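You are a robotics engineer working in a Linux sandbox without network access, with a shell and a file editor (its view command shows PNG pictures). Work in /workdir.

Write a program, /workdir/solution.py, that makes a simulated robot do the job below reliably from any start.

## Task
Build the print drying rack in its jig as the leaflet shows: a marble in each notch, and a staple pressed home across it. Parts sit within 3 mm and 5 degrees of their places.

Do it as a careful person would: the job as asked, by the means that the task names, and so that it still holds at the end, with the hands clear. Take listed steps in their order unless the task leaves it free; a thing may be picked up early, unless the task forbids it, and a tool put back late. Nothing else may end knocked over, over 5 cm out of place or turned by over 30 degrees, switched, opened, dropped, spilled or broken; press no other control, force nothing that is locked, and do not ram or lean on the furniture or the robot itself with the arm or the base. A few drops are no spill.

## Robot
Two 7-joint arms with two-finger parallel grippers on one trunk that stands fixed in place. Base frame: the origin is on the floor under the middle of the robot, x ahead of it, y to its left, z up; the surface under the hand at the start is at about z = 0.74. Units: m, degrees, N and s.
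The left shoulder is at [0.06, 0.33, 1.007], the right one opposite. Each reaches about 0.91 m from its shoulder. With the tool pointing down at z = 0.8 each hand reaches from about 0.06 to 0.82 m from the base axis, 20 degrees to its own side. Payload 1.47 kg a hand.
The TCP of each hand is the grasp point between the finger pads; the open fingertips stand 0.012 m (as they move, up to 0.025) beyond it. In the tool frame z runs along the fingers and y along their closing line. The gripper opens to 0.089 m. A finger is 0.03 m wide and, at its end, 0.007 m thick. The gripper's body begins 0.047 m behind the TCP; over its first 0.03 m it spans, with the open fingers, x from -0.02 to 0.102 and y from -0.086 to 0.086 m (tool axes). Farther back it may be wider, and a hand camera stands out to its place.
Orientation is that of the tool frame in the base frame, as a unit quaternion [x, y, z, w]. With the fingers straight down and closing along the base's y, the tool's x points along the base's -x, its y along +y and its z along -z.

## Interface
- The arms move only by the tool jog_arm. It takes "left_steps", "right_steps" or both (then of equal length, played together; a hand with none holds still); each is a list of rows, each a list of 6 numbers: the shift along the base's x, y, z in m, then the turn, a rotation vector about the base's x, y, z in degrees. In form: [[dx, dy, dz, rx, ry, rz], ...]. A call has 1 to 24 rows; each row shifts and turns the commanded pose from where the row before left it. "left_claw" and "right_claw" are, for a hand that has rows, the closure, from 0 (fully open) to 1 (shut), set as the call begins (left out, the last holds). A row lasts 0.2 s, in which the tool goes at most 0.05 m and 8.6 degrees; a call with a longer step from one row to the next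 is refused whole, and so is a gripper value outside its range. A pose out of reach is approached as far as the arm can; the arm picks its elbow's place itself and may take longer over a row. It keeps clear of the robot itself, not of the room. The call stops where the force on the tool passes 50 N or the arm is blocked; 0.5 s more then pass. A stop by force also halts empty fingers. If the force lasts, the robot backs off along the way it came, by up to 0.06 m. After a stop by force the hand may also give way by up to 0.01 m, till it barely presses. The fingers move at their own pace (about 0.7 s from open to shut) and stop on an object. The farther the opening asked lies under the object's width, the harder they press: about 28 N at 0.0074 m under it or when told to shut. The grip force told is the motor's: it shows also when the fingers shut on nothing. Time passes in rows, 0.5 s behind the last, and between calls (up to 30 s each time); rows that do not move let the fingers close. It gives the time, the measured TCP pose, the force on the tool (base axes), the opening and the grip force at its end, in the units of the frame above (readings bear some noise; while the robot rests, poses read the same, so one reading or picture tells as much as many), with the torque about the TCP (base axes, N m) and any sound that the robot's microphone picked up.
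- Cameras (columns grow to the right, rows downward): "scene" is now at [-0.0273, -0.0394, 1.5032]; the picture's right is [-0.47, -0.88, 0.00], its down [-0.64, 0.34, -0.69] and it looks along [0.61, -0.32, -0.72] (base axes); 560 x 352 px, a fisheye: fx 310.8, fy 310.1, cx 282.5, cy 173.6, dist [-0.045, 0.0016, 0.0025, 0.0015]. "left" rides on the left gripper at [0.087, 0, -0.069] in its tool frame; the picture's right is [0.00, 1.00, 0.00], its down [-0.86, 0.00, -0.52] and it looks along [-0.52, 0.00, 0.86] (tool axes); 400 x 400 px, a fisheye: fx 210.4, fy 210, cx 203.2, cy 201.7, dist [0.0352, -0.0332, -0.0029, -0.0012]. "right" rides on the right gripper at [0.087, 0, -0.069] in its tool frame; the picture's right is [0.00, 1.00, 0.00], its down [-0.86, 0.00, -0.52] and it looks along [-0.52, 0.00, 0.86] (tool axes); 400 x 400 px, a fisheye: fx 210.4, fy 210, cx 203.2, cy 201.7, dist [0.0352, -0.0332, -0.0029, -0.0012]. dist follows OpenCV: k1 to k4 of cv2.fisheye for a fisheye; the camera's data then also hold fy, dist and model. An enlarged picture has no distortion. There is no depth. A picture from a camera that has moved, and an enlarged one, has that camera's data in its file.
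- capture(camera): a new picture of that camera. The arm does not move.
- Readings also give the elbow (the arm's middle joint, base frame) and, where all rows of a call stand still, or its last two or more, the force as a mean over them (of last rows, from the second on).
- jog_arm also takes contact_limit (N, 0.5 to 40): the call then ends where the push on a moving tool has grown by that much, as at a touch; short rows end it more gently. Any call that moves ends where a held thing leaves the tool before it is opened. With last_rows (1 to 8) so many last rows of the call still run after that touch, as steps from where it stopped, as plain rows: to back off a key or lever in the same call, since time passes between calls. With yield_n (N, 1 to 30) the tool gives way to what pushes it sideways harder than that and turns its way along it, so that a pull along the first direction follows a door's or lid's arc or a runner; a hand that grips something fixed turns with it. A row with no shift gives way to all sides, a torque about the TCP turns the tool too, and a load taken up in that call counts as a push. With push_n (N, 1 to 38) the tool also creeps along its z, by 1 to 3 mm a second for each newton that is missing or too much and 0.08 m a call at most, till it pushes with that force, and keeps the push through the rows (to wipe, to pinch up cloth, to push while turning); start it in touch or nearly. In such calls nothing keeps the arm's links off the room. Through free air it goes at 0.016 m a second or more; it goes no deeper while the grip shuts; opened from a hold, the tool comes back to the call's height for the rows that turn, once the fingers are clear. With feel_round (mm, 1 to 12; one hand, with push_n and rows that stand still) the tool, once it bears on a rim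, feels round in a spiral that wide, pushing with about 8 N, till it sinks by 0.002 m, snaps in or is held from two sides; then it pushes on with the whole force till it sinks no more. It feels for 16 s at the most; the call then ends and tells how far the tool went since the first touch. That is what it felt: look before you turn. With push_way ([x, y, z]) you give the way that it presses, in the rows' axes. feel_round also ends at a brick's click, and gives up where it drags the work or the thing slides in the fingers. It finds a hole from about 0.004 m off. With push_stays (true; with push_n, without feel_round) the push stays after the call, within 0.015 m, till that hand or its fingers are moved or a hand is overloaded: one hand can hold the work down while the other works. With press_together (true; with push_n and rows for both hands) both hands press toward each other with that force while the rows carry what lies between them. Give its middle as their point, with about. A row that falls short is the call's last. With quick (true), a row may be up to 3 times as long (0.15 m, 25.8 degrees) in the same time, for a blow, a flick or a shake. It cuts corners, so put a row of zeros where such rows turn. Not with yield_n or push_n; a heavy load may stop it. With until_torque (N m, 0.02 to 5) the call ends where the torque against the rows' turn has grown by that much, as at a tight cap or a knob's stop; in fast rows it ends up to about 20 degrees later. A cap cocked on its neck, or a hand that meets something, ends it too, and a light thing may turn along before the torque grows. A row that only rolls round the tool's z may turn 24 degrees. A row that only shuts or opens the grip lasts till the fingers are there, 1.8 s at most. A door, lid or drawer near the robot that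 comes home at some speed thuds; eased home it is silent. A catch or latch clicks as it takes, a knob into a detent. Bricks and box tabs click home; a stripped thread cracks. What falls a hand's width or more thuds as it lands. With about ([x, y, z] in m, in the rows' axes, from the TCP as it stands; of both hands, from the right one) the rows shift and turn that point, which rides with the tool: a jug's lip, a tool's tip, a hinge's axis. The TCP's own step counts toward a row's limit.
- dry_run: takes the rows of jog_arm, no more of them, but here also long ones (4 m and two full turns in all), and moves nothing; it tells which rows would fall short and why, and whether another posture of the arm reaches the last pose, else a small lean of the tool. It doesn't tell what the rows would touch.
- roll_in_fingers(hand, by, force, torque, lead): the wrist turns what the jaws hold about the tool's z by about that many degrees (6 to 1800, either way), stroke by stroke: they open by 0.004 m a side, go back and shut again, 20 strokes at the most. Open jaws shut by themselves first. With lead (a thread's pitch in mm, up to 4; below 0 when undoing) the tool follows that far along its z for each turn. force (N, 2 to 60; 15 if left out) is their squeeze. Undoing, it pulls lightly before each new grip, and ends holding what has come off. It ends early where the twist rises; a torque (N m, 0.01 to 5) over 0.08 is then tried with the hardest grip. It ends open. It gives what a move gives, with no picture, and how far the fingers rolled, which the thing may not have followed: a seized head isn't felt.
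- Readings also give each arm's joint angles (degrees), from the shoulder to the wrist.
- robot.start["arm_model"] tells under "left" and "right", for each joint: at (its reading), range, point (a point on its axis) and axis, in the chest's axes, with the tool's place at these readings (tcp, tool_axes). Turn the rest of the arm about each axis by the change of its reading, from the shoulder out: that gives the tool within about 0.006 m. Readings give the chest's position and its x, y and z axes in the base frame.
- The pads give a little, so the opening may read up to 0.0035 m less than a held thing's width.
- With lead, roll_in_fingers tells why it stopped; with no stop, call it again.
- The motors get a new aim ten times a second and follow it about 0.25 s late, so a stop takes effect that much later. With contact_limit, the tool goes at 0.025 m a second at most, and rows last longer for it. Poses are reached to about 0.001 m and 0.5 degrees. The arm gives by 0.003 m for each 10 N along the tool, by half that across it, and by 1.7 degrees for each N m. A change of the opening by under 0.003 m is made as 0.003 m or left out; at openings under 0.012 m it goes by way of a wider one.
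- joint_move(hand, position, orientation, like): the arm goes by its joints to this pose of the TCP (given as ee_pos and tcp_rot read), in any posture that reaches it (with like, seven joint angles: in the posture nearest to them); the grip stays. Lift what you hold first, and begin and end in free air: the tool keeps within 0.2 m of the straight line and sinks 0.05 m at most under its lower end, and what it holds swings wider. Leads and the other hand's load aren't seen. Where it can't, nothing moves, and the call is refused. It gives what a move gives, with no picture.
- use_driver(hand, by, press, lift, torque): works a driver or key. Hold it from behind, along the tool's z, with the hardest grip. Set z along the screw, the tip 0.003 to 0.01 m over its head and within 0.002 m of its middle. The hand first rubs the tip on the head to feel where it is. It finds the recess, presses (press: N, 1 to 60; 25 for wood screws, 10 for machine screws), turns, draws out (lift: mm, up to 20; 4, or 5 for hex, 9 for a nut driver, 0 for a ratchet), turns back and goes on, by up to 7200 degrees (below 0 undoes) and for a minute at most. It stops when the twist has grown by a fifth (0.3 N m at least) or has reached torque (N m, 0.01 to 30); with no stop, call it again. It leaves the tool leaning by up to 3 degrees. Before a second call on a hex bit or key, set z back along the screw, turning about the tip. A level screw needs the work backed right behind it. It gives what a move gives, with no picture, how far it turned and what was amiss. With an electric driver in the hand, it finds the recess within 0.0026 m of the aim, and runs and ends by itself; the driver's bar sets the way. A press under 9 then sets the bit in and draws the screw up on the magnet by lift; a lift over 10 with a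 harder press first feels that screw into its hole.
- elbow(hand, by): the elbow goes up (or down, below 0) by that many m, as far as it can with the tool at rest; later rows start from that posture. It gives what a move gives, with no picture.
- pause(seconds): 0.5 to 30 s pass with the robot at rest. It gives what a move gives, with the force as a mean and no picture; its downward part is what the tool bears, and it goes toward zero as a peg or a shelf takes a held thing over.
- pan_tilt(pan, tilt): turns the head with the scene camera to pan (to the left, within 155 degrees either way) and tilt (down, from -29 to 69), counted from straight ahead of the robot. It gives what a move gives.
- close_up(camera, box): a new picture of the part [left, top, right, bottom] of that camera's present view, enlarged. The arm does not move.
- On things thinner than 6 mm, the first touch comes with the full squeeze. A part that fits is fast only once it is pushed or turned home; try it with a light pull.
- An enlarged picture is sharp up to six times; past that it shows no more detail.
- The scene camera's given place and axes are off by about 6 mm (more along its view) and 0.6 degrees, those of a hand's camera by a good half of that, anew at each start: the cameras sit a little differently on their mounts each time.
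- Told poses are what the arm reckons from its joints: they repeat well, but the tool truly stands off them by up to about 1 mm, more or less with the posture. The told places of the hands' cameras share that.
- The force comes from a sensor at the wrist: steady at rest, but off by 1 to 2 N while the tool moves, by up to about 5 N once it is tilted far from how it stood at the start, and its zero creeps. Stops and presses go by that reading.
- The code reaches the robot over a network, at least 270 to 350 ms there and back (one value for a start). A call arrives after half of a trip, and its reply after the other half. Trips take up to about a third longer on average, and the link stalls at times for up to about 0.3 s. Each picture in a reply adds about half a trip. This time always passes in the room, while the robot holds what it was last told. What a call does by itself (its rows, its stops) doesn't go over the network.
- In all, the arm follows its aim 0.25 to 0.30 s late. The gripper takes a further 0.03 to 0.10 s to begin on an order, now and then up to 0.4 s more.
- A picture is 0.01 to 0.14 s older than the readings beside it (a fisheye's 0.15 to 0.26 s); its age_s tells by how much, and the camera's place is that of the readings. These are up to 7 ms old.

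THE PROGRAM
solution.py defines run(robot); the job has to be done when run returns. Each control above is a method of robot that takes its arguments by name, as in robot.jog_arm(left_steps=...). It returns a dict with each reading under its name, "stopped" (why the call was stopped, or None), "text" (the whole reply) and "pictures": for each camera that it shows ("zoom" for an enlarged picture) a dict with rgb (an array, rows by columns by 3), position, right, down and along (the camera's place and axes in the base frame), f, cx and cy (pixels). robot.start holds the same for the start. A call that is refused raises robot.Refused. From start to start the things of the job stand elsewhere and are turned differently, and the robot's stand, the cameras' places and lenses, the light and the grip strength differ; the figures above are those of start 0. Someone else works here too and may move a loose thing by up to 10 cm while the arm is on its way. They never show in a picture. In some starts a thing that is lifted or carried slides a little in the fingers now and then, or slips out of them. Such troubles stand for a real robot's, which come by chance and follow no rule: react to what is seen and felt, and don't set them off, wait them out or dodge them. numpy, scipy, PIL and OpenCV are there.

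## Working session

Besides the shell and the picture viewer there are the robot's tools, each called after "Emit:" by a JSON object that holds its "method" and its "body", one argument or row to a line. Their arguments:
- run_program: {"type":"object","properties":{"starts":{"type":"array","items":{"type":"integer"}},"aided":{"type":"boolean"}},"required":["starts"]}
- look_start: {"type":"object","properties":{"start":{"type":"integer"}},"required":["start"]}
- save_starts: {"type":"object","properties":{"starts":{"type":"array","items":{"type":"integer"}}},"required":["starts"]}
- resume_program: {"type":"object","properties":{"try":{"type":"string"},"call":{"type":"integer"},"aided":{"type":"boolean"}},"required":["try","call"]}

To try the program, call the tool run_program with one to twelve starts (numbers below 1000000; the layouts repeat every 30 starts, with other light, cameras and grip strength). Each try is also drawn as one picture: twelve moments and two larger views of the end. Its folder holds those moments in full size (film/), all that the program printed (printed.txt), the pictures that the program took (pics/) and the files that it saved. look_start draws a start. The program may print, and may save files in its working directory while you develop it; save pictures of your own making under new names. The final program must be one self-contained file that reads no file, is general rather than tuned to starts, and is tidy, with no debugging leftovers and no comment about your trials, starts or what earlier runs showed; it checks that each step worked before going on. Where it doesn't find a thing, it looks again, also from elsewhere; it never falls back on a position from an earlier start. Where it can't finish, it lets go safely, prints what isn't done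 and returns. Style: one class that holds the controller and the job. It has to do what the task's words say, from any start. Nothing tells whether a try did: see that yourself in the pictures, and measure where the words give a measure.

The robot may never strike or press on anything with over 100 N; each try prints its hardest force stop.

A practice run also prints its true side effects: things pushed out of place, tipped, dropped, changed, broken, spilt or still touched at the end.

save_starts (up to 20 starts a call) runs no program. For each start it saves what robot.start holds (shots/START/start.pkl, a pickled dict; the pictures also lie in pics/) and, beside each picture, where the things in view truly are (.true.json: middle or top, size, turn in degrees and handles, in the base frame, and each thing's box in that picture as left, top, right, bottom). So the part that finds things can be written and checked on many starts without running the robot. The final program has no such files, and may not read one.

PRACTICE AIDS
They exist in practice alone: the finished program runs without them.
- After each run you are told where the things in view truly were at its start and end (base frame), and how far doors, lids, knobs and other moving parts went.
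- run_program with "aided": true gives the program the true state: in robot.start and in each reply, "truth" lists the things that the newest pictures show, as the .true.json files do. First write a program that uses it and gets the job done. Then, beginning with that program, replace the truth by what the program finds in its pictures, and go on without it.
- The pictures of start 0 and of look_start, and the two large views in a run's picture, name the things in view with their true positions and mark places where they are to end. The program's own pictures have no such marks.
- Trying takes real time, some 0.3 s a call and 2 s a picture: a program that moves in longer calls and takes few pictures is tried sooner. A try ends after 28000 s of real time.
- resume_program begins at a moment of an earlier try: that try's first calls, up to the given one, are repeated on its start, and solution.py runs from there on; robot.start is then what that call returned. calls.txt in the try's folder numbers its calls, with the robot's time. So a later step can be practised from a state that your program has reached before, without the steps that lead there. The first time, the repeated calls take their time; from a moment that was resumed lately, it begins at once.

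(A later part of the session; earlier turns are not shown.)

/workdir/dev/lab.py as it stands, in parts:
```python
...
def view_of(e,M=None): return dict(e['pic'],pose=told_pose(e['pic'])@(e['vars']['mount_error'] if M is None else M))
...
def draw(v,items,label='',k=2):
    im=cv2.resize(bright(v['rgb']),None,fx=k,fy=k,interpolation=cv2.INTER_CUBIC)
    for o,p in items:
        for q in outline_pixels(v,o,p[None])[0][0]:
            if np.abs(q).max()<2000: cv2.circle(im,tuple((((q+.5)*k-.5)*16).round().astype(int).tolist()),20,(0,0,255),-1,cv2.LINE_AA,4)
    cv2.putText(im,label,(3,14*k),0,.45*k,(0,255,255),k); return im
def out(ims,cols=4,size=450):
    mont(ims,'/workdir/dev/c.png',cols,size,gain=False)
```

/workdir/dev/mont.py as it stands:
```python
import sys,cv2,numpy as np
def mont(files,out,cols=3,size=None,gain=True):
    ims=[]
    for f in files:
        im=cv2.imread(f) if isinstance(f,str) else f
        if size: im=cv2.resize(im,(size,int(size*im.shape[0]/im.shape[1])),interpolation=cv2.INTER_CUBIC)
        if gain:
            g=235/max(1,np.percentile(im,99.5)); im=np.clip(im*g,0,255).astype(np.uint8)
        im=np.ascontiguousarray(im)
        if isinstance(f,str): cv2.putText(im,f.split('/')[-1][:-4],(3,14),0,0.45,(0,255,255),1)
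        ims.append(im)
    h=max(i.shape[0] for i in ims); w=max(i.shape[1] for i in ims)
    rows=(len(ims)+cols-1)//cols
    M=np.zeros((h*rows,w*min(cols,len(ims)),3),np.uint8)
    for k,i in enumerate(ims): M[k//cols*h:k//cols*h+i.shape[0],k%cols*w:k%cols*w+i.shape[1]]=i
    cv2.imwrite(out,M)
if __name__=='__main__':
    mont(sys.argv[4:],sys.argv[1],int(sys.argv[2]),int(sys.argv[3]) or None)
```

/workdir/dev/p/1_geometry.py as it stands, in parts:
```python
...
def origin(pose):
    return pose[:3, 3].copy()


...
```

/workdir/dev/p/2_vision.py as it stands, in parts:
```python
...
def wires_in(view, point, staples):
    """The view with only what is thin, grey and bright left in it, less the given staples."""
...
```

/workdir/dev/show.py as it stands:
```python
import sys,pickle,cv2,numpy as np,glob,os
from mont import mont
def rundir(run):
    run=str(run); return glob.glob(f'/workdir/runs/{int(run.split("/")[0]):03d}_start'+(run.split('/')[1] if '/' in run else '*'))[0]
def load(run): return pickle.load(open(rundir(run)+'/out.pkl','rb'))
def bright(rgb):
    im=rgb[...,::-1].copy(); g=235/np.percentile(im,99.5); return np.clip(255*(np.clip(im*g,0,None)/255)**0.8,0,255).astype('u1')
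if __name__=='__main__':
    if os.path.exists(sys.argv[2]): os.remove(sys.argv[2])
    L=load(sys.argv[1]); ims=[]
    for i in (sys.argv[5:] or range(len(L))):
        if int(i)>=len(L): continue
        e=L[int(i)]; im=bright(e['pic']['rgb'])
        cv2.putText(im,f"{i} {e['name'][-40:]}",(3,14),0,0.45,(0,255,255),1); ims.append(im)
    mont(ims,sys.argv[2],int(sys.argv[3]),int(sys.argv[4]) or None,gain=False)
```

```bash
cd /workdir/dev; cat p/2_vision.py p/2b_outlines.py
```

```text
# ---------------------------------------------------------------- pictures

def told_pose(picture):
    """The camera's pose as the robot tells it."""
    pose = shift(*(1000 * np.array(picture['position'])))
    axes = np.column_stack([picture['right'], picture['down'], picture['along']])
    pose[:3, :3] = Rotation.from_matrix(axes).as_matrix()
    return pose


def through_lens(view, points):
    """The pixels of points that are given in the camera's frame."""
    x, y, z = np.moveaxis(points, -1, 0)
    scale = 1 / np.maximum(z, 1)
    if 'dist' in view:
        off_axis = np.hypot(x, y) + 1e-6
        angle = np.arctan2(off_axis, z)
        scale = angle * np.polyval(np.float32([*view['dist'][::-1], 1]), angle ** 2) / off_axis
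    return np.stack([x * scale * view['f'] + view['cx'],
                     y * scale * view.get('fy', view['f']) + view['cy']], axis=-1)


def project(view, points):
    return through_lens(view, apply(inv(view['pose']), points))


def in_picture(view, points):
    pixels = project(view, points)
    return ((pixels >= 0) & (pixels <= np.array(view['rgb'].shape[1::-1]) - 1)).all(axis=-1)


def seen_on(view, points, plane):
    """Where the camera's rays through the points meet the xy plane of a pose."""
    eye, normal = origin(view['pose']), plane[:3, 2]
    rays = np.asarray(points) - eye
    return eye + rays * np.expand_dims((origin(plane) - eye) @ normal / (rays @ normal), -1)


def facing(view, point):
    """A frame at a point with its z along the camera's ray."""
    pose = shift(*point)
    ray = unit(point - origin(view['pose']))
    right = unit(np.cross(view['pose'][:3, 1], ray))
    pose[:3, :3] = np.column_stack([right, np.cross(ray, right), ray])
    return pose


def blurred(image, pixels):
    return cv2.GaussianBlur(image.astype(np.float32), (0, 0), pixels)


def flatten(view, plane, reach, step):
    """The picture drawn onto the xy plane of a pose, out to reach on either side."""
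    columns, rows = (np.arange(-n, n + 1) * step for n in np.round(np.divide(reach, step)))
    x, y = np.meshgrid(columns, rows)
    pixels = project(view, apply(plane, np.dstack([x, y, 0 * x]))).astype(np.float32)
    middle = pixels[len(rows) // 2:, len(columns) // 2:]
    blur = max(0.6, 0.4 * norm(middle[1, 1] - middle[0, 0]))
    smooth = blurred(view['rgb'], blur)
    return cv2.remap(smooth, pixels, None, cv2.INTER_CUBIC, borderMode=cv2.BORDER_REPLICATE)


def log_colours(image):
    return np.log(np.maximum(image, 0).astype(np.float32) + 8)


def looks(image):
    """Warmth, greenness and brightness: channels in which a cast is only an offset."""
    red, green, blue = cv2.split(log_colours(image))
    return cv2.merge([red - blue, 2 * (green - 0.65 * red - 0.35 * blue), 0.6 * green])


def paleness(image):
    """The blue channel, in which paper is far brighter than wood or the mat."""
    return image[..., 2].astype(np.float32)


def sketch(reach, patches):
    """A drawing of a thing on the mat from above; a patch is a colour and an outline."""
    fine = 4
    half = np.round(np.divide(reach, MAP_STEP)).astype(int)
    image = np.full((*(2 * half[::-1] + 1) * fine, 3), MAT_COLOUR, np.uint8)
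    for colour, outline in patches:
        pixels = (np.array(outline) / MAP_STEP + half + 0.5) * fine - 0.5
        cv2.fillPoly(image, [pixels.round().astype(np.int32)], colour)
    return cv2.resize(image, None, fx=1 / fine, fy=1 / fine, interpolation=cv2.INTER_AREA)


def footprint(box):
    (left, near, _), (right, far, _) = box
    return np.array([(left, near), (right, near), (right, far), (left, far)])


def disc(x, y, radius):
    angles = np.radians(np.arange(0, 360, 15))
    return np.column_stack([x + radius * np.cos(angles), y + radius * np.sin(angles)])


def find_sketch(view, drawing, plane, reach, yaws=(0,), channels=looks):
    """The pose within reach on a plane where the picture is most like a drawing, and how like."""
    size = norm(reach) + norm(drawing.shape[:2]) * MAP_STEP / 2
    image, drawing = channels(flatten(view, plane, (size, size), MAP_STEP)), channels(drawing)
    centre, best = (len(image) // 2,) * 2, (plane, -1.0)
    for yaw in yaws:
        turned = cv2.warpAffine(image, cv2.getRotationMatrix2D(centre, float(yaw), 1),
                                image.shape[:2], borderMode=cv2.BORDER_REPLICATE)
        likeness = cv2.matchTemplate(turned, drawing, cv2.TM_CCOEFF_NORMED)
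        rows, columns = np.nonzero(likeness > max(best[1], 0.2))
        places = np.column_stack([columns - likeness.shape[1] // 2, rows - len(likeness) // 2, 0 * rows])
        places = apply(turn(z=yaw), places * MAP_STEP)
        scores = likeness[rows, columns] * (np.abs(places[:, :2]) <= reach).all(axis=1)
        if scores.max(initial=-1) > best[1]:
            best = plane @ shift(*places[scores.argmax()]) @ turn(z=yaw), scores.max()
    return best


def spots(image, plane, step, least):
    """The points of a plane where a flattened image has peaks above least, the highest first."""
    size = int(20 / step) | 1
    rows, columns = np.nonzero((image == cv2.dilate(image, np.ones((size, size)))) & (image > least))
    points = np.column_stack([columns - image.shape[1] // 2, rows - len(image) // 2, 0 * rows])
    return apply(plane, step * points[np.argsort(-image[rows, columns])])


def blue_spots(view, plane, reach):
    """Where on a plane the picture shows something blue of a marble's size."""
    red, green, blue = cv2.split(log_colours(flatten(view, plane, reach, 1.0)))
    blueness = np.clip(np.minimum(blue - red, 2.5 * (blue - green)), 0, 0.8)
    return spots(blurred(blueness, 5) - blurred(blueness, 14), plane, 1.0, 0.12)


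def wires_in(view, point, staples):
    """The view with only what is thin, grey and bright left in it, less the given staples."""
    image = blurred(view['rgb'], 1)
    grey = np.maximum(2 * image.min(axis=2) - image.max(axis=2), 0) / image.mean()
    size = int(6 * view['f'] / norm(origin(view['pose']) - point)) | 1
    brush = cv2.getStructuringElement(cv2.MORPH_ELLIPSE, (size, size))
    wires = cv2.morphologyEx(grey, cv2.MORPH_TOPHAT, brush)
    for staple in staples:
        bar = project(view, apply(staple, [(-24, 0, 0), (24, 0, 0)]))
        cv2.polylines(wires, [bar.astype(np.int32)], False, 0, size)
    return dict(view, rgb=cv2.merge([np.clip(wires, 0.15, 0.5)] * 3))


MAP_STEP = 2.0
MAT_COLOUR, WOOD, SHADED_WOOD = (70, 76, 73), (170, 130, 80), (55, 40, 25)
GREEN, PAPER, STEEL = (55, 88, 60), (210, 210, 200), (150, 145, 130)
JIG_SKETCH = sketch((157, 60), [(WOOD, footprint(PLATE))]
                    + [(GREEN, side * footprint(fence)) for fence in FENCES for side in (-1, 1)])
RAIL_SKETCH = sketch((130, 38), [(WOOD, footprint(RAIL))]
                     + [(SHADED_WOOD, NOTCH_OUTLINE + (notch, 0)) for notch in NOTCHES])
LEAFLET_SKETCH = sketch((260, 16), [(PAPER, footprint(((-210, 0, 0), (210, 40, 0))))])


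# ---------------------------------------------------------------- outlines

def edges(corners, radius=0.0, step=4.0):
    """A line through corners as an outline: rows of a point, a direction and a rounding radius."""
    rows = []
    for start, end in zip(np.array(corners[:-1], float), corners[1:]):
        count = int(np.ceil(norm(end - start) / step))
        rows += [np.r_[start + (end - start) * (i + 0.5) / count, unit(end - start), radius]
                 for i in range(count)]
    return np.array(rows)


def ring(centre, radius, count, rounding=0.0):
    angles = np.linspace(0, 2 * np.pi, count, endpoint=False)
    outward = np.column_stack([np.cos(angles), np.sin(angles), np.zeros(count)])
    return np.column_stack([centre + radius * outward, np.cross(outward, (0, 0, 1)),
                            np.full(count, rounding)])


def edge_field(view):
    """Each pixel's edge, as a vector at twice its angle whose length tells how sharp it is."""
    image = view['rgb'].astype(np.float32)
    detail = blurred(image, 0.8) - 0.8 * blurred(image, 2.5)
    along = cv2.Sobel(detail, -1, 0, 1) - 1j * cv2.Sobel(detail, -1, 1, 0)
    energy = (np.abs(along) ** 2).sum(axis=2)
    field = (along ** 2).sum(axis=2) / (blurred(energy, 3) + 3 * np.median(energy) + 0.01)
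    field /= (np.abs(field) + 1e-3) ** 0.4
    return np.dstack([field.real, field.imag]).astype(np.float32)


def outline_pixels(view, outline, poses):
    """Where an outline lies in a picture at each of the poses, and which way it runs there."""
    local = (inv(view['pose']) @ poses)[:, :3].astype(np.float32)
    outline = outline.astype(np.float32)
    axes = local[:, :, :3].transpose(0, 2, 1)
    points, ways = outline[:, :3] @ axes + local[:, None, :, 3], outline[:, 3:6] @ axes
    if outline[:, 6].any():
        points += outline[:, 6:] * unit(np.cross(ways, points))
    pixels = through_lens(view, points)
    return pixels, through_lens(view, points + ways) - pixels


def agreement(view, field, outline, poses):
    """How well each row of an outline lies on an edge of the picture, at each of the poses."""
    pixels, ways = outline_pixels(view, outline, poses)
    seen = cv2.remap(field, pixels, None, cv2.INTER_LINEAR).view(np.complex64)[..., 0]
    ways = ways.view(np.complex64)[..., 0] + 1e-6
    return (seen * ways.conj() / ways).real


def evolve(merit, tries, slack, random):
    """Differential evolution within plus and minus slack; the survivors, the best first."""
    merits = merit(tries)
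    for _ in range(18):
        best = np.argsort(-merits)[:CROWD]
        tries, merits = tries[best], merits[best]
        leader, one, other = (tries[random.integers(n, size=CROWD)] for n in (CROWD // 4, CROWD, CROWD))
        rivals = tries + random.uniform(0.3, 1, (CROWD, 1)) * (leader - tries + one - other)
        rivals = np.clip(rivals, -slack, slack)
        theirs = merit(rivals)
        tries[theirs > merits] = rivals[theirs > merits]
        merits = np.maximum(merits, theirs)
    return tries[np.argsort(-merits)], merits.max()


def fit_outline(views, outline, guess, slack, searches=1):
    """The pose near a guess at which an outline agrees best with the pictures, and how well.

    slack bounds the shifts along and the turns about the guess's axes. Each search runs on
    edges that are blurred at first and sharp at the end.
    """
    def poses(changes):
        moves = np.tile(np.eye(4), (len(changes), 1, 1))
        moves[:, :3, 3] = changes[:, :3]
        moves[:, :3, :3] = Rotation.from_euler('xyz', changes[:, 3:], degrees=True).as_matrix()
        return guess @ moves

    def merit(changes):
        placed = poses(changes)
        return np.mean([agreement(view, field, outline, placed).mean(axis=1)
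                        for view, field in zip(views, fields)], axis=0)

    random, slack, fits = np.random.default_rng(0), np.array(slack, float), []
    sharp = [edge_field(view) for view in views]
    scales = [view['f'] / norm(origin(view['pose']) - origin(guess)) for view in views]
    lever = np.r_[1, 1, 1, np.radians([norm(np.cross(outline[:, :3], axis), axis=1).mean() + 1
                                       for axis in np.eye(3)])]
    widest = min((slack * lever).max() / 6, 3)
    for search in range(searches):
        changes = slack * random.triangular(-1, 0, 1, (15 * CROWD, 6))
        for blur in np.geomspace(widest / (1 + search % 3), 0.3 / max(scales), 4):
            fields = [blurred(field, blur * scale) for field, scale in zip(sharp, scales)]
            jitter = np.repeat(changes[:CROWD], 3, axis=0) + random.normal(0, blur / lever, (3 * CROWD, 6))
            changes = np.clip(np.vstack([changes[CROWD:], changes[:CROWD:6], jitter]), -slack, slack)
            changes, best = evolve(merit, changes, slack, random)
        fits.append((poses(changes)[0], best))
    return best_fit(fits)


def best_fit(fits):
    return max(fits, key=lambda fit: fit[1])


def solve_mount(finger_sights, tool, jig_sights, jig):
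    """The camera's error on its mount and the jig's pose that make all the sights agree.

    The fingers' sights were taken with the tool at the given pose.
    """
    def poses(values):
        return shift(*values[:3]) @ turn(*values[3:6]), jig @ shift(*values[6:9]) @ turn(z=values[9])

    def misfit(values):
        mount_error, placed = poses(values)
        errors = [values[:9] / (30, 30, 30, 4, 4, 4, 300, 300, 5)]
        for frame, sights in ((tool, finger_sights), (placed, jig_sights)):
            for picture, points, pixels in sights:
                view = dict(picture, pose=told_pose(picture) @ mount_error)
                off = (project(view, apply(frame, points)) - pixels) / view['f']
                errors.append(200 * off.ravel() / np.sqrt(len(points)))
        return np.concatenate(errors)

    return poses(least_squares(misfit, np.zeros(10)).x)


def rim(corners, height, step=8.0):
    return edges([(x, y, height) for x, y in [*corners, corners[0]]], step=step)


def finger_outline(width):
    """The edges of both fingers that the hand's camera sees, in the tool frame."""
    lines = (([(14.4, 7.4, -21), (14.4, 7.4, -1)], 2), ([(14.4, 7.4, -1), (14.4, 1.7, -1)], 0.8),
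             ([(13.2, 1.7, -1.6), (13.2, -0.1, -1.6)], 0.9),
             ([(13.2, -0.1, -1.6), (-14.4, -0.1, -1.6), (-14.4, -0.1, -25)], 2),
             ([(8.4, 9, -12.6), (8.4, 13.4, -12.6)], 0.9), ([(8.4, 13.4, -12.6), (8.4, 13.4, -27)], 2))
    return np.vstack([edges(np.add(line, (0, width / 2, fingertip(width))) * (1, side, 1), step=step)
                      for line, step in lines for side in (-1, 1)])


def rail_outline():
    near = [(-120, -28), *np.vstack([NOTCH_OUTLINE[[0, 3, 2, 1]] + (x, 0) for x in sorted(NOTCHES)])]
    return np.vstack([rim([*near, (120, -28), (120, 28), (-120, 28)], 0)]
                     + [ring((x, 17, 0), 3.5, 12) for x in (-111, 111)]
                     + [HOLES_OUTLINE + (x, HOLE_LINE, 0, 0, 0, 0, 0) for x in NOTCHES])


def staple_outline():
    """The staple with its origin in the middle of its bar and its legs down."""
    bend = [(22.5 + 1.5 * np.sin(a), 0, 1.5 * np.cos(a) - 1.5) for a in np.linspace(0, np.pi / 2, 7)]
    tip = (24, 0, -LEG_LENGTH)
    lines = (([(0, 0, 0), *bend], 4), ([bend[-1], tip], 1.5))
    half = np.vstack([edges(line, radius, step) for line, step in lines for radius in (-1.5, 1.5)]
                     + [ring(tip, 1.5, 24)])
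    return np.vstack([half, half * (-1, 1, 1, -1, 1, 1, 1)])


STAPLE_OUTLINE = staple_outline()
WIRE_OUTLINE = np.vstack([edges([(-24, 0, -LEG_LENGTH), (-24, 0, 0), (24, 0, 0), (24, 0, -LEG_LENGTH)], radius, 2.5)
                          for radius in (-1.5, 1.5)])
MARBLE_OUTLINE = ring((0, 0, 0), 0, 72, MARBLE_RADIUS)
HOLES_OUTLINE = np.vstack([ring((x, 0, 0), 1.95, 16) for x in (-24, 24)])
FENCE_RIM = np.array([(100, 40.4, 17), (134.4, 40.4, 17), (134.4, -40.4, 17), (100, -40.4, 17)])
JIG_OUTLINE = np.vstack([rim(footprint(PLATE), PLATE_TOP - 1, 6)] + [ring(at, 3.7, 12) for at in SCREWS]
                        + [edges(FENCE_RIM * (side, 1, 1), step=6) for side in (-1, 1)])
RAIL_OUTLINE = rail_outline()
NOTCH_RIM = np.vstack([edges([(x, y - HOLE_LINE, 0) for x, y in NOTCH_OUTLINE[[0, 3, 2, 1]]], step=3),
                       HOLES_OUTLINE])
BAR_OUTLINE = np.vstack([edges([(-21, 0, 0), (21, 0, 0)], radius, 3) for radius in (-1.5, 1.5)])
DIMPLE_BLOCK_OUTLINE = np.vstack([rim(footprint(DIMPLE_BLOCK), 14, 4)]
                                 + [ring((0, y, 14), 6, 16) for y in BLOCK_PLACES])
STAPLE_BLOCK_OUTLINE = np.vstack([rim(footprint(STAPLE_BLOCK), 18, 4)]
                                 + [BAR_OUTLINE + (0, y, STAPLE_TOP - 1.5, 0, 0, 0, 0) for y in BLOCK_PLACES])
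LEAFLET_OUTLINE = edges(apply(turn(x=-LEAFLET_LEAN), [(-210, 0, 150), (-210, 0, 0), (210, 0, 0), (210, 0, 150)]), step=6)


# ---------------------------------------------------------------- finding the parts

def sight(view, outline, frame, slack, least):
    """The view with an outline's points and their pixels, in a list that is empty if not seen."""
    pose, merit = fit_outline([view], outline, frame, slack, 12)
    points = outline[in_picture(view, apply(pose, outline[:, :3])), :3]
    return [(view, points, project(view, apply(pose, points)))] if merit > least else []


def find_leaflet(view, jig):
    """The pose of the middle of the leaflet's foot, with z up the sheet, or None."""
    foot, likeness = find_sketch(view, LEAFLET_SKETCH, jig @ shift(y=150), (130, 120), range(-30, 31, 3), paleness)
    foot, merit = fit_outline([view], LEAFLET_OUTLINE, foot, (100, 15, 0, 0, 0, 5), 3)
    return foot @ turn(x=-LEAFLET_LEAN) if likeness > 0.4 and merit > 0.7 else None


def find_block(view, outline, guess):
    pose, merit = fit_outline([view], outline, guess, (35, 35, 0, 0, 0, 3), 3)
    return pose if merit > 0.65 else None


def find_rail(view, jig):
    """The rail's pose, or None. It may lie either way round, and tilted on something."""
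    found, _ = find_sketch(view, RAIL_SKETCH, jig @ shift(0, -50, RAIL_HEIGHT + 4), (240, 200), range(0, 360, 6))
    fits = [fit_outline([view], RAIL_OUTLINE, guess @ turn(z=yaw), (20, 20, 20, 45, 10, 8), 6)
            for guess in (found, jig @ shift(z=PLATE_TOP + RAIL_HEIGHT + 4)) for yaw in (0, 180)]
    pose, merit = best_fit(fits)
    return pose if merit > 1.05 else None


def find_marble(view, point, reach):
    """The centre of a marble that the picture shows within reach of a point, or None."""
    guesses = [point, *blue_spots(view, facing(view, point), (reach + 20, reach + 20))]
    fits = [fit_outline([view], MARBLE_OUTLINE, facing(view, guess), (8, 8, depth, 0, 0, 0))
            for guess in guesses if norm(guess - point) < reach for depth in (5, 25)]
    pose, merit = best_fit(fits)
    return origin(pose) if merit > 0.8 else None


def way_to_place(view, holes):
    """The way from the marble in a notch to its place there, or None if the notch is empty."""
    place = holes @ shift(*MARBLE_PLACE)
    marble = find_marble(view, origin(place), 14)
    return None if marble is None else origin(place) - seen_on(view, marble, place)


def shows_bar(view, holes):
    """Whether a staple stands in the holes of a notch."""
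    return fit_outline([view], BAR_OUTLINE, holes @ shift(z=5), (0, 1.5, 4, 0, 0, 1.5))[1] > 0.8


def resting_place(view, marble, solids):
    """The place on the camera's ray through a marble at which it can rest on one of the solids."""
    places = [(seen_on(view, marble, solid[0] @ shift(z=solid[1][1][2] + MARBLE_RADIUS)), solid) for solid in solids]
    places = [place for place, solid in places
              if distance(place, [solid]) < MARBLE_RADIUS + 0.2 and distance(place, solids) > MARBLE_RADIUS - 4]
    return min(places, key=lambda place: norm(place - marble), default=marble)
```

```bash
cd /workdir/dev; cat mk.sh mkdrop.py dl.sh rec.py lab.py; ls; ls ../runs | tail -30; ls ../runs/030_start83; grep -n "FIT" ../runs/030_start83/log.txt | head -60
```

```text
cd /workdir; cat dev/p/1_*.py dev/p/2_*.py dev/p/2b_*.py dev/p/3_*.py dev/p/4_*.py "$@" > solution.py; python -c "import solution"
from lab import *
r,seed,n=sys.argv[1:4]; L=load(r); e=next(e for e in L if e['name'].startswith('fit_staple'))
open('vars.py','w').write('\nVARS=%r\nSEED=%s\nDROPS=%s\n'%({k:v.tolist() for k,v in e['vars'].items()},seed,n)); print(rundir(r),e['n'])
os.system('bash mk.sh dev/vars.py dev/stub.py dev/%s.py dev/rec.py'%sys.argv[4])
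grep -h "^DROP\|^SEEN\|SETBACK\|FIT see_staple\|hang_staple.*STOP\|hang_staple>set_fingers\|FIT aim_staple 144\|snap\|Error" /workdir/runs/$1_*/log.txt | sed 's/array//g; s/np.float64//g; s/  */ /g; s/fit_staple>take_stray_staple>//; s/ at \[.*//; s/STOP.*/STOP/' | cut -c1-130


# ======== practice harness (not part of the program) ========
import pickle, sys, traceback
np.set_printoptions(precision=1, suppress=True, linewidth=200)
class Rec:
    def __init__(s, robot):
        s.r = robot; s.start = dict(robot.start)
        if 'dist' not in s.start.get('pictures', {}).get('right', {}) or 'right_ee_pos' not in s.start:
            s.start.update(robot.jog_arm(right_steps=[[0] * 6])); s.start['pictures'] = robot.capture(camera='right')['pictures']
        pass; s.Refused = robot.Refused; s.log = []; s.calls = []
        s.state = {k: v for k, v in s.start.items() if k not in ('pictures', 'text', 'truth')}
        s.truth = robot.start.get('truth'); s.n = 0; s.b = None
    def things(s, w):
        T = s.truth or []
        T = T if isinstance(T, list) else T['things']
        return [(np.array(t['centre']) * 1e3, t['yaw'], t['tilt']) for t in T if w in t['name']]
    def __getattr__(s, name):
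        f = getattr(s.r, name)
        def call(**k):
            who = '>'.join(x.name for x in traceback.extract_stack() if x.name in dir(RackBuilder) + dir(type(s.b)) and x.name not in ('send', 'jog', 'build', 'persist'))
            try: r = f(**k)
            except s.r.Refused as e:
                print('REFUSED', who, e); raise
            s.n += 1
            s.state.update({k: v for k, v in r.items() if k not in ('pictures', 'text', 'truth')})
            if r.get('truth') is not None: s.truth = r['truth']
            extra = [l for l in r['text'].split('\n') if l.startswith('heard')]
            s.calls.append(dict(n=s.n, name=name, who=who, args=k, state=dict(s.state), truth=r.get('truth')))
            if r.get('pictures'):
                p = r['pictures'].get('zoom') or r['pictures'][k['camera']]
                s.log.append(dict(name=who, n=s.n, cam=k['camera'], pic=p, state=dict(s.state), truth=r.get('truth'),
                                  vars={a: np.copy(getattr(s.b, a)) for a in ('mount_error', 'jig', 'rail', 'leaflet', 'staple_block', 'dimple_block', 'marbles', 'camera')}))
                print(f'#{s.n} pic{len(s.log) - 1}', who)
            else:
                print(f'#{s.n} t{r["t"]}', who, np.array(r['right_ee_pos']) * 1e3, 'F', np.array(r['right_wrist_force']), 'w', round(r['right_width'] * 1e3, 1), r['right_grip_force'],
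                      ('STOP ' + r['stopped'][:110]) if r['stopped'] else '', *extra)
            return r
        return call
_fit, _req = fit_outline, require
def fit_outline(views, outline, guess, slack, crowd=1):
    p, m = _fit(views, outline, guess, slack, crowd); d = inv(guess) @ p
    who = [x.name for x in traceback.extract_stack() if x.name[0] != '<'][-2]
    print('  FIT', who, len(outline), round(float(m), 2), origin(d), rotation_between(np.eye(4), d), 'at', origin(p))
    if REC.log: REC.log[-1].setdefault('fits', []).append((who, outline, p, m))
    return p, m
def require(c, t):
    if not c: print('SETBACK', t)
    _req(c, t)
def run(robot):
    global REC
    REC = r = Rec(robot); out = sys.stdout; sys.stdout = open('log.txt', 'w')
    try:
        r.b = globals().get('Aided', RackBuilder)(r); r.b.build()
    except Exception:
        print(traceback.format_exc())
    finally:
        sys.stdout.close(); sys.stdout = out
        L = open('log.txt').read().split('\n'); print(r.n, r.state['t'], *[l[8:] for l in L if l.startswith(('SETBACK', 'Stopped')) or 'Error' in l][-12:], sep=';')
        pickle.dump(r.log, open('out.pkl', 'wb')); pickle.dump(r.calls, open('calls.pkl', 'wb'))
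import glob,time,pickle,sys,os
for f in sorted(glob.glob('/workdir/dev/p/*.py')): 
    if not os.path.basename(f).startswith(('1','2')): continue
    exec(compile(open(f).read(),f,'exec'))
from show import load,bright,rundir
from mont import mont
np.set_printoptions(precision=2,suppress=True,linewidth=200)
RUNS=['8/0','8/7']+['9/%d'%i for i in (31,35,36,38,41,42,43,49)]
def tool_of(e):
    p=shift(*(1000*np.array(e['state']['right_ee_pos']))); p[:3,:3]=Rotation.from_quat(e['state']['right_tcp_rot']).as_matrix(); return p
def view_of(e,M=None): return dict(e['pic'],pose=told_pose(e['pic'])@(e['vars']['mount_error'] if M is None else M))
def things(e,w): return [(np.array(t['centre'])*1e3,t['yaw'],t['tilt']) for t in (e['truth'] or []) if w in t['name']]
def six(p): return np.r_[origin(p),rotation_between(np.eye(4),p)]
def draw(v,items,label='',k=2):
    im=cv2.resize(bright(v['rgb']),None,fx=k,fy=k,interpolation=cv2.INTER_CUBIC)
    for o,p in items:
        for q in outline_pixels(v,o,p[None])[0][0]:
            if np.abs(q).max()<2000: cv2.circle(im,tuple((((q+.5)*k-.5)*16).round().astype(int).tolist()),20,(0,0,255),-1,cv2.LINE_AA,4)
    cv2.putText(im,label,(3,14*k),0,.45*k,(0,255,255),k); return im
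def out(ims,cols=4,size=450):
    mont(ims,'/workdir/dev/c.png',cols,size,gain=False)
CAL.pkl
J.pkl
arm.py
b.png
ba.py
ba2.py
base.py
base2.py
c.png
cover.py
cover.txt
dl.sh
e1.py
e2.py
e3.py
e4.py
e5.py
e6.py
e7.py
e8.py
e9.py
ed.py
fits.py
jigs.py
kin.py
lab.py
m0.png
m12.png
m18.png
m24.png
m4.npy
m6.png
mk.sh
mkdrop.py
mont.py
p
p_v1
plan.py
pr.sh
rec.py
show.py
slips.py
st.py
stub.py
sum.sh
t1.py
t10.py
t11.py
t12.py
t13.py
t14.py
t15.py
t16.py
t17.py
t18.py
t19.py
t2.py
t20.py
t21.py
t22.py
t23.py
t24.py
t25.py
t26.py
t27.py
t3.py
t4.py
t5.py
t6.py
t7.py
t8.py
t9.py
truth.py
v.py
vars.py
vs.py
021_start43
022_start60
022_start63
022_start64
022_start65
022_start67
022_start68
022_start69
022_start74
024_start68
024_start75
024_start77
024_start78
024_start81
024_start82
024_start83
024_start85
024_start86
024_start87
024_start88
024_start89
025_start0
025_start36
025_start7
025_start83
026_start83
027_start43
028_start83
029_start83
030_start83
calls.pkl
calls.txt
film
film.png
log.txt
out.pkl
pics
printed.txt
solution.py
4:  FIT see_notch 73 1.54 [-0.5  0.6  0. ] [ 0. -0.  0.] at [ 582.9 -330.9  774.7]
5:  FIT shows_bar 28 0.04 [ 0.  -1.5 -3.7] [ 0. -0.  0.] at [ 581.5 -330.9  776.1]
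7:  FIT see_notch 73 1.54 [-0.4  0.6  0. ] [ 0. -0.  0.] at [ 582.9 -330.9  774.7]
8:  FIT find_marble 72 1.9 [ 0.2  0.3 -2.3] [-0. -0. -0.] at [ 583.6 -327.7  765. ]
9:  FIT find_marble 72 1.9 [ 0.2  0.3 -2.2] [-0. -0. -0.] at [ 583.6 -327.7  765. ]
10:  FIT find_marble 72 1.9 [-1.7 -0.7 -2.3] [-0. -0.  0.] at [ 583.6 -327.7  765. ]
11:  FIT find_marble 72 1.9 [-1.7 -0.7 -2.2] [-0. -0.  0.] at [ 583.6 -327.7  764.9]
15:  FIT take_staple 64 0.59 [-1.3  0.7  0. ] [ 0.  0. -0.] at [500.8 -54.5 766.4]
16:  FIT take_staple 28 1.21 [0.  0.9 0. ] [ 0.  0. -0.] at [501.7 -54.6 766.4]
29:  FIT see_notch 73 1.61 [-0.7  0.5  0. ] [ 0. -0.  0.] at [ 582.9 -330.7  774.7]
30:  FIT shows_bar 28 -0.03 [ 0.   0.6 -4. ] [ 0.  -0.  -0.9] at [ 583.5 -330.7  775.8]
32:  FIT see_notch 73 1.62 [-0.5  0.6  0. ] [ 0. -0.  0.] at [ 582.9 -330.9  774.7]
33:  FIT find_marble 72 1.92 [ 0.2  0.2 -2.3] [-0.  0.  0.] at [ 583.7 -327.8  765. ]
34:  FIT find_marble 72 1.92 [ 0.2  0.2 -2.3] [-0.  0.  0.] at [ 583.7 -327.8  765.1]
35:  FIT find_marble 72 1.92 [-0.8 -0.7 -2.3] [ 0.  0. -0.] at [ 583.7 -327.8  765.1]
36:  FIT find_marble 72 1.92 [-0.8 -0.7 -2.3] [ 0.  0. -0.] at [ 583.7 -327.8  765.1]
41:  FIT find_stray_staple 28 0.21 [14. 21.  0.] [ 0.   0.  70.4] at [622.1 -69.  768.9]
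43:  FIT find_stray_staple 28 0.2 [ 1.9 -0.7  0. ] [  0.    0.  -69.8] at [500.4 -56.7 768.9]
45:  FIT find_stray_staple 28 0.0 [12.9 50.   0. ] [  -0.    -0.  -103.2] at [451.  -67.5 768.9]
47:  FIT find_stray_staple 28 1.28 [-26.1 -10.3   0. ] [  0.    0.  -89.7] at [ 590.6 -128.8  768.9]
49:  FIT find_stray_staple 28 0.26 [-26.2  49.3   0. ] [ -0.   -0.  -92.1] at [ 550.2 -128.7  768.9]
51:  FIT find_stray_staple 28 0.09 [ -3.5 -46.4   0. ] [  -0.   -0. -120.] at [ 354.5 -150.9  768.9]
53:  FIT find_stray_staple 28 0.25 [  2.4 -23.    0. ] [ 0.  0. 83.] at [ 577.6 -257.3  768.9]
55:  FIT find_stray_staple 28 1.03 [-23.1  -8.8   0. ] [  0.   0. -83.] at [ 491.9 -231.6  768.9]
57:  FIT find_stray_staple 28 0.17 [  0.9 -47.5   0. ] [  -0.    -0.  -101.6] at [ 353.1 -255.3  768.9]
59:  FIT find_stray_staple 28 0.92 [26.3 -7.5  0. ] [ 0.   0.  89.6] at [ 592.9 -381.2  768.9]
61:  FIT find_stray_staple 28 0.29 [26.2 49.1  0. ] [ -0.   -0.  -90.7] at [ 549.5 -381.   768.9]
63:  FIT find_stray_staple 28 0.01 [-19.7  -8.2   0. ] [ 0.  0. -5.] at [ 392.3 -334.8  768.9]
65:  FIT find_stray_staple 28 0.13 [-13.3  22.7   0. ] [ 0.   0.  74.1] at [ 623.  -441.6  768.9]
67:  FIT find_stray_staple 28 0.05 [-16.9 -20.7   0. ] [  0.    0.  -73.7] at [ 479.6 -437.8  768.9]
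69:  FIT find_stray_staple 28 0.0 [20.1  4.4  0. ] [ -0.   -0.  -97.3] at [ 404.7 -474.7  768.9]
75:  FIT see_staple 28 1.08 [ 21.7 -17.1 -30. ] [-0.  -1.  -0.4] at [ 568.8 -111.8  738.9]
76:  FIT see_staple 72 0.8 [-8.6  0.8 -1. ] [-25.2  -1.4   1. ] at [ 577.4 -112.7  737.7]
80:  FIT see_notch 73 1.54 [-1.   0.4  0. ] [ 0. -0.  0.] at [ 582.8 -330.4  774.7]
81:  FIT shows_bar 28 -0.01 [ 0. -1. -4.] [ 0.  -0.   0.6] at [ 581.7 -330.4  775.8]
83:  FIT see_notch 73 1.61 [-0.9  0.4  0. ] [ 0. -0.  0.] at [ 582.7 -330.4  774.7]
84:  FIT find_marble 72 1.93 [ 0.3  0.2 -2.1] [-0. -0. -0.] at [ 583.4 -327.4  764.8]
85:  FIT find_marble 72 1.93 [ 0.3  0.2 -2.1] [-0. -0. -0.] at [ 583.4 -327.4  764.8]
86:  FIT find_marble 72 1.91 [-1.7 -0.8 -2.2] [ 0. -0. -0.] at [ 583.4 -327.4  764.9]
87:  FIT find_marble 72 1.91 [-1.7 -0.8 -2.3] [ 0. -0. -0.] at [ 583.4 -327.4  765. ]
92:  FIT find_stray_staple 28 0.21 [12.8 21.7  0. ] [ 0.   0.  74.1] at [622.7 -67.8 768.9]
94:  FIT find_stray_staple 28 0.21 [ 1.3 -0.4  0. ] [  0.    0.  -69.5] at [500.7 -56.1 768.9]
96:  FIT find_stray_staple 28 0.0 [12.7 50.   0. ] [  -0.    -0.  -103.8] at [451.  -67.3 768.9]
98:  FIT find_stray_staple 28 1.21 [-26.2  -7.1   0. ] [ 0.   0.  90.1] at [ 593.8 -128.7  768.9]
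100:  FIT find_stray_staple 28 0.26 [-25.9  49.4   0. ] [ 0.   0.  89.2] at [ 550.3 -128.9  768.9]
102:  FIT find_stray_staple 28 0.09 [ -3.6 -46.5   0. ] [ 0.   0.  55.1] at [ 354.3 -150.8  768.9]
104:  FIT find_stray_staple 28 0.25 [  3.  -29.6   0. ] [ 0.   0.  82.7] at [ 571.1 -257.9  768.9]
106:  FIT find_stray_staple 28 1.04 [-23.2  -8.8   0. ] [  0.   0. -83.] at [ 491.9 -231.5  768.9]
108:  FIT find_stray_staple 28 0.15 [  0.  -47.6   0. ] [ -0.   -0.  -99.2] at [ 353.1 -254.5  768.9]
110:  FIT find_stray_staple 28 0.9 [26.3 -8.8  0. ] [ -0.   -0.  -90.5] at [ 591.6 -381.2  768.9]
112:  FIT find_stray_staple 28 0.3 [28.1 49.2  0. ] [ 0.   0.  89.8] at [ 549.6 -382.9  768.9]
114:  FIT find_stray_staple 28 0.05 [-31.6  -6.    0. ] [0.  0.  0.9] at [ 394.5 -322.9  768.9]
116:  FIT find_stray_staple 28 0.15 [-11.6  21.3   0. ] [ 0.   0.  73.5] at [ 621.5 -443.3  768.9]
118:  FIT find_stray_staple 28 0.06 [-19.6 -20.8   0. ] [  0.    0.  -85.2] at [ 479.5 -435.1  768.9]
120:  FIT find_stray_staple 28 0.0 [20.1  4.4  0. ] [ -0.   -0.  -97.3] at [ 404.7 -474.7  768.9]
126:  FIT see_staple 28 1.09 [-24.7  16.3 -29. ] [ 0.   0.7 -0.3] at [ 569.  -112.4  739.9]
127:  FIT see_staple 72 0.72 [-6.7  0.7 -1. ] [-16.4  -0.7   0.2] at [ 562.3 -111.6  739. ]
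131:  FIT see_notch 73 1.73 [-1.  -0.1  0. ] [ 0. -0.  0.] at [ 582.2 -330.4  774.7]
132:  FIT shows_bar 28 -0.02 [ 0.  -1.4 -4. ] [ 0.  -0.   1.5] at [ 580.8 -330.4  775.7]
134:  FIT see_notch 73 1.59 [-0.7  0.6  0. ] [ 0. -0.  0.] at [ 582.9 -330.7  774.7]
```

```bash
cd /workdir/dev; cat t26.py; cat > t28.py <<'E'
from lab import *
L=load('30/83'); E=[e for e in L if 'find_stray_staple>look_at' in e['name']]
ims=[]
for i in (3,7,9):
    e=E[i]; v=view_of(e); f=e['fits'][0]
    ims.append(draw(v,[],'%d %.2f'%(i,f[3])))
    w=wires_in(v,origin(f[2]),[]); w=dict(w,rgb=(w['rgb']*400).astype(np.uint8)); ims.append(draw(w,[(f[1],f[2])]))
E=[e for e in L if 'see_staple' in e['name']][:2]
for e in E: ims.append(draw(view_of(e),[(f[1],f[2]) for f in E[1]['fits'][:1]]))
out(ims,4,400)
E
python t28.py
```

```text
from lab import *
ims=[]
for r in ('26/83','27/43'):
    L=load(r); T=L[-12:]
    for e,(u,v) in zip(T,product((-230,-130,-30,70),(-130,-30,70))):
        V=view_of(e); t=time.time(); g=e['vars']['jig']@shift(u,v,28); W=wires_in(V,origin(g),[])
        p,m=fit_outline([W],BAR_OUTLINE,g,(55,55,0,0,0,120),6)
        print(r,u,v,round(m,2),round(time.time()-t,1),end=' | ')
        if m>0.3: ims.append(draw(dict(W,rgb=((W['rgb']-.15)*500+V['rgb']*.3).astype('u1')),[(BAR_OUTLINE,p)],'%.2f'%m))
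out(ims,6,260)
```

View /workdir/dev/c.png

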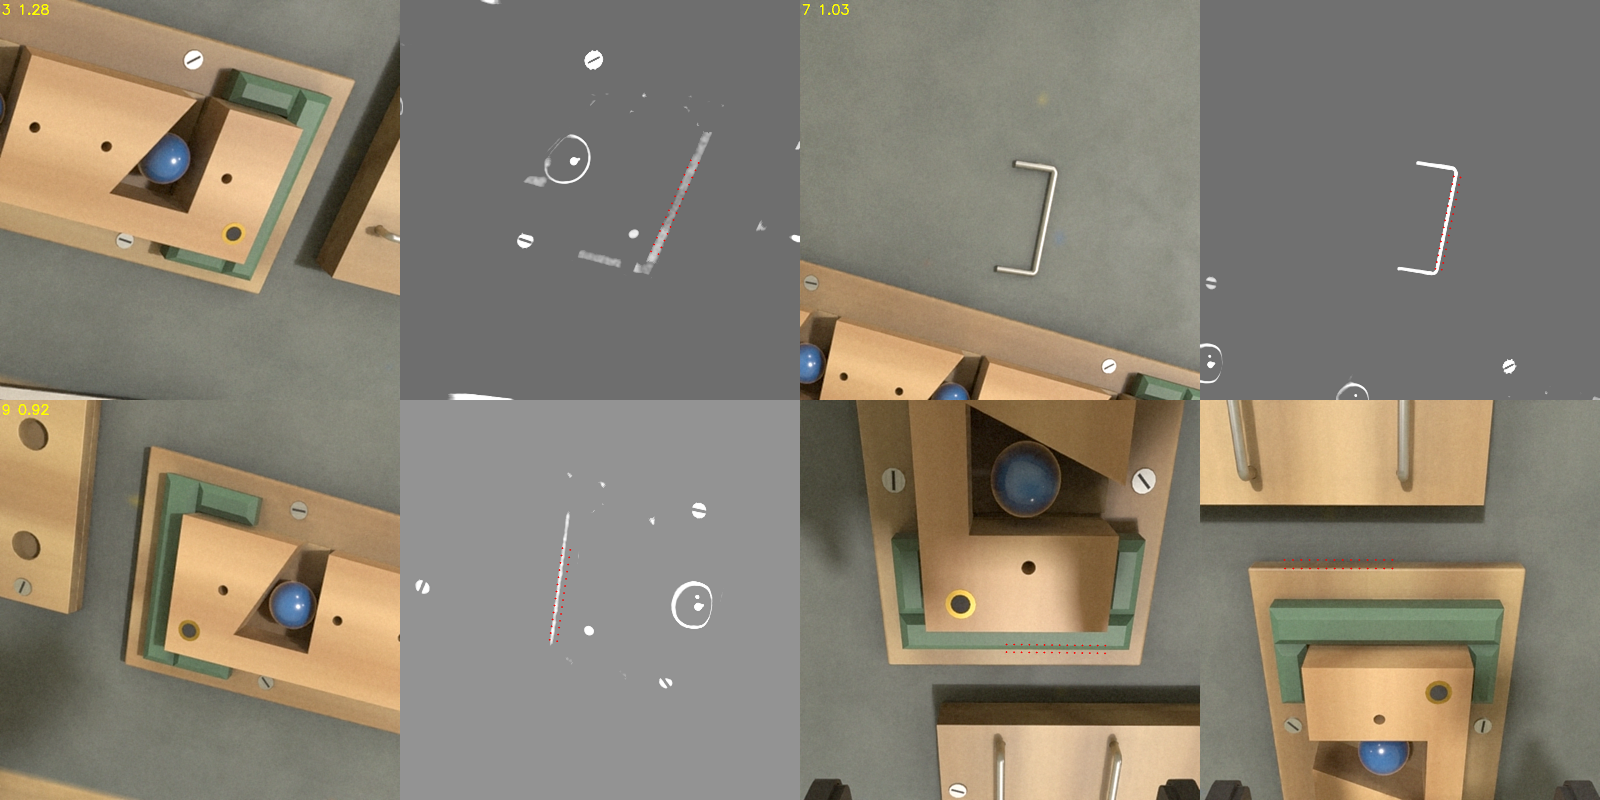

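```bash
cd /workdir/dev; cat e7.py stub.py ed.py; for r in 028 029; do echo == $r; bash dl.sh $r; done
```

```text
class Aided(RackBuilder):
    dropped=()
    def see_staple(s,guess):
        st=super().see_staple(guess); T=s.robot.things('staple')
        if T:
            x=min(T,key=lambda t:norm(t[0]-origin(guess)))
            print('SEEN true',apply(inv(s.jig),x[0]),x[1:],'est',None if st is None else (apply(st,(0,0,-9))-x[0],np.degrees(np.arccos(st[2,2])).round()))
        return st
    def insert_staple(s,holes,held):
        if len(s.fitted) in s.dropped: return super().insert_staple(holes,held)
        s.dropped+=(len(s.fitted),); rng=s.rng; f=np.clip(rng.uniform(-0.1,1.2),0,1)
        p=(1-f)*origin(s.tool)+f*origin(holes@shift(z=LEG_LENGTH+20)@inv(held)); lean=rng.choice([0,25,-20])
        s.travel(moved_to(s.jig,p+(0,0,5))@pointing_down(270+rng.uniform(-10,10),lean)); s.set_fingers(62); s.set_fingers(35); print('DROP',f,lean)
        require(0,'dropped')
    def build(s):
        for k,v in VARS.items(): setattr(s,k,np.array(v))
        s.marbles=[]; s.rng=np.random.default_rng(SEED); s.set_fingers(62)
        s.stocked=[s.staple_block@shift(0,y,STAPLE_TOP-1.5) for y in BLOCK_PLACES]
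        for n in NOTCHES: s.persist(s.fit_staple,n)
        s.inspect(); print('SETBACK ok')


def wire_shapes(view, jig, known):
    return []
def sub(p,*pairs):
    p='/workdir/dev/'+p; s=open(p).read()
    for a,b in zip(pairs[::2],pairs[1::2]):
        assert s.count(a)==1,(s.count(a),a); s=s.replace(a,b)
    open(p,'w').write(s)
def fn(p,name,new):
    """replace a def by name"""
    import re
    p='/workdir/dev/'+p; s=open(p).read()
    m=re.search(r'^( *)def %s\(.*?\n(?=\n+ {0,%d}\S|\n*\Z)'%(name,4 if '\n    def %s('%name in '\n'+s else 0),s,re.S|re.M); assert m,name
    open(p,'w').write(s[:m.start()]+new.strip('\n')+'\n'+s[m.end():])
== 028
SETBACK the fingers cannot get at a staple
SETBACK the fingers cannot get at a staple
SETBACK the fingers cannot get at a staple
SETBACK the fingers cannot get at a staple
SETBACK the fingers cannot get at a staple
SETBACK the fingers cannot get at a staple
SETBACK the fingers cannot get at a staple
 raise RuntimeError(trouble)
RuntimeError: the fingers cannot get at a staple
== 029
SETBACK the fingers cannot get at a staple
SETBACK the fingers cannot get at a staple
SETBACK the fingers cannot get at a staple
SETBACK the fingers cannot get at a staple
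SETBACK the fingers cannot get at a staple
SETBACK the fingers cannot get at a staple
SETBACK the fingers cannot get at a staple
 raise RuntimeError(trouble)
RuntimeError: the fingers cannot get at a staple
```

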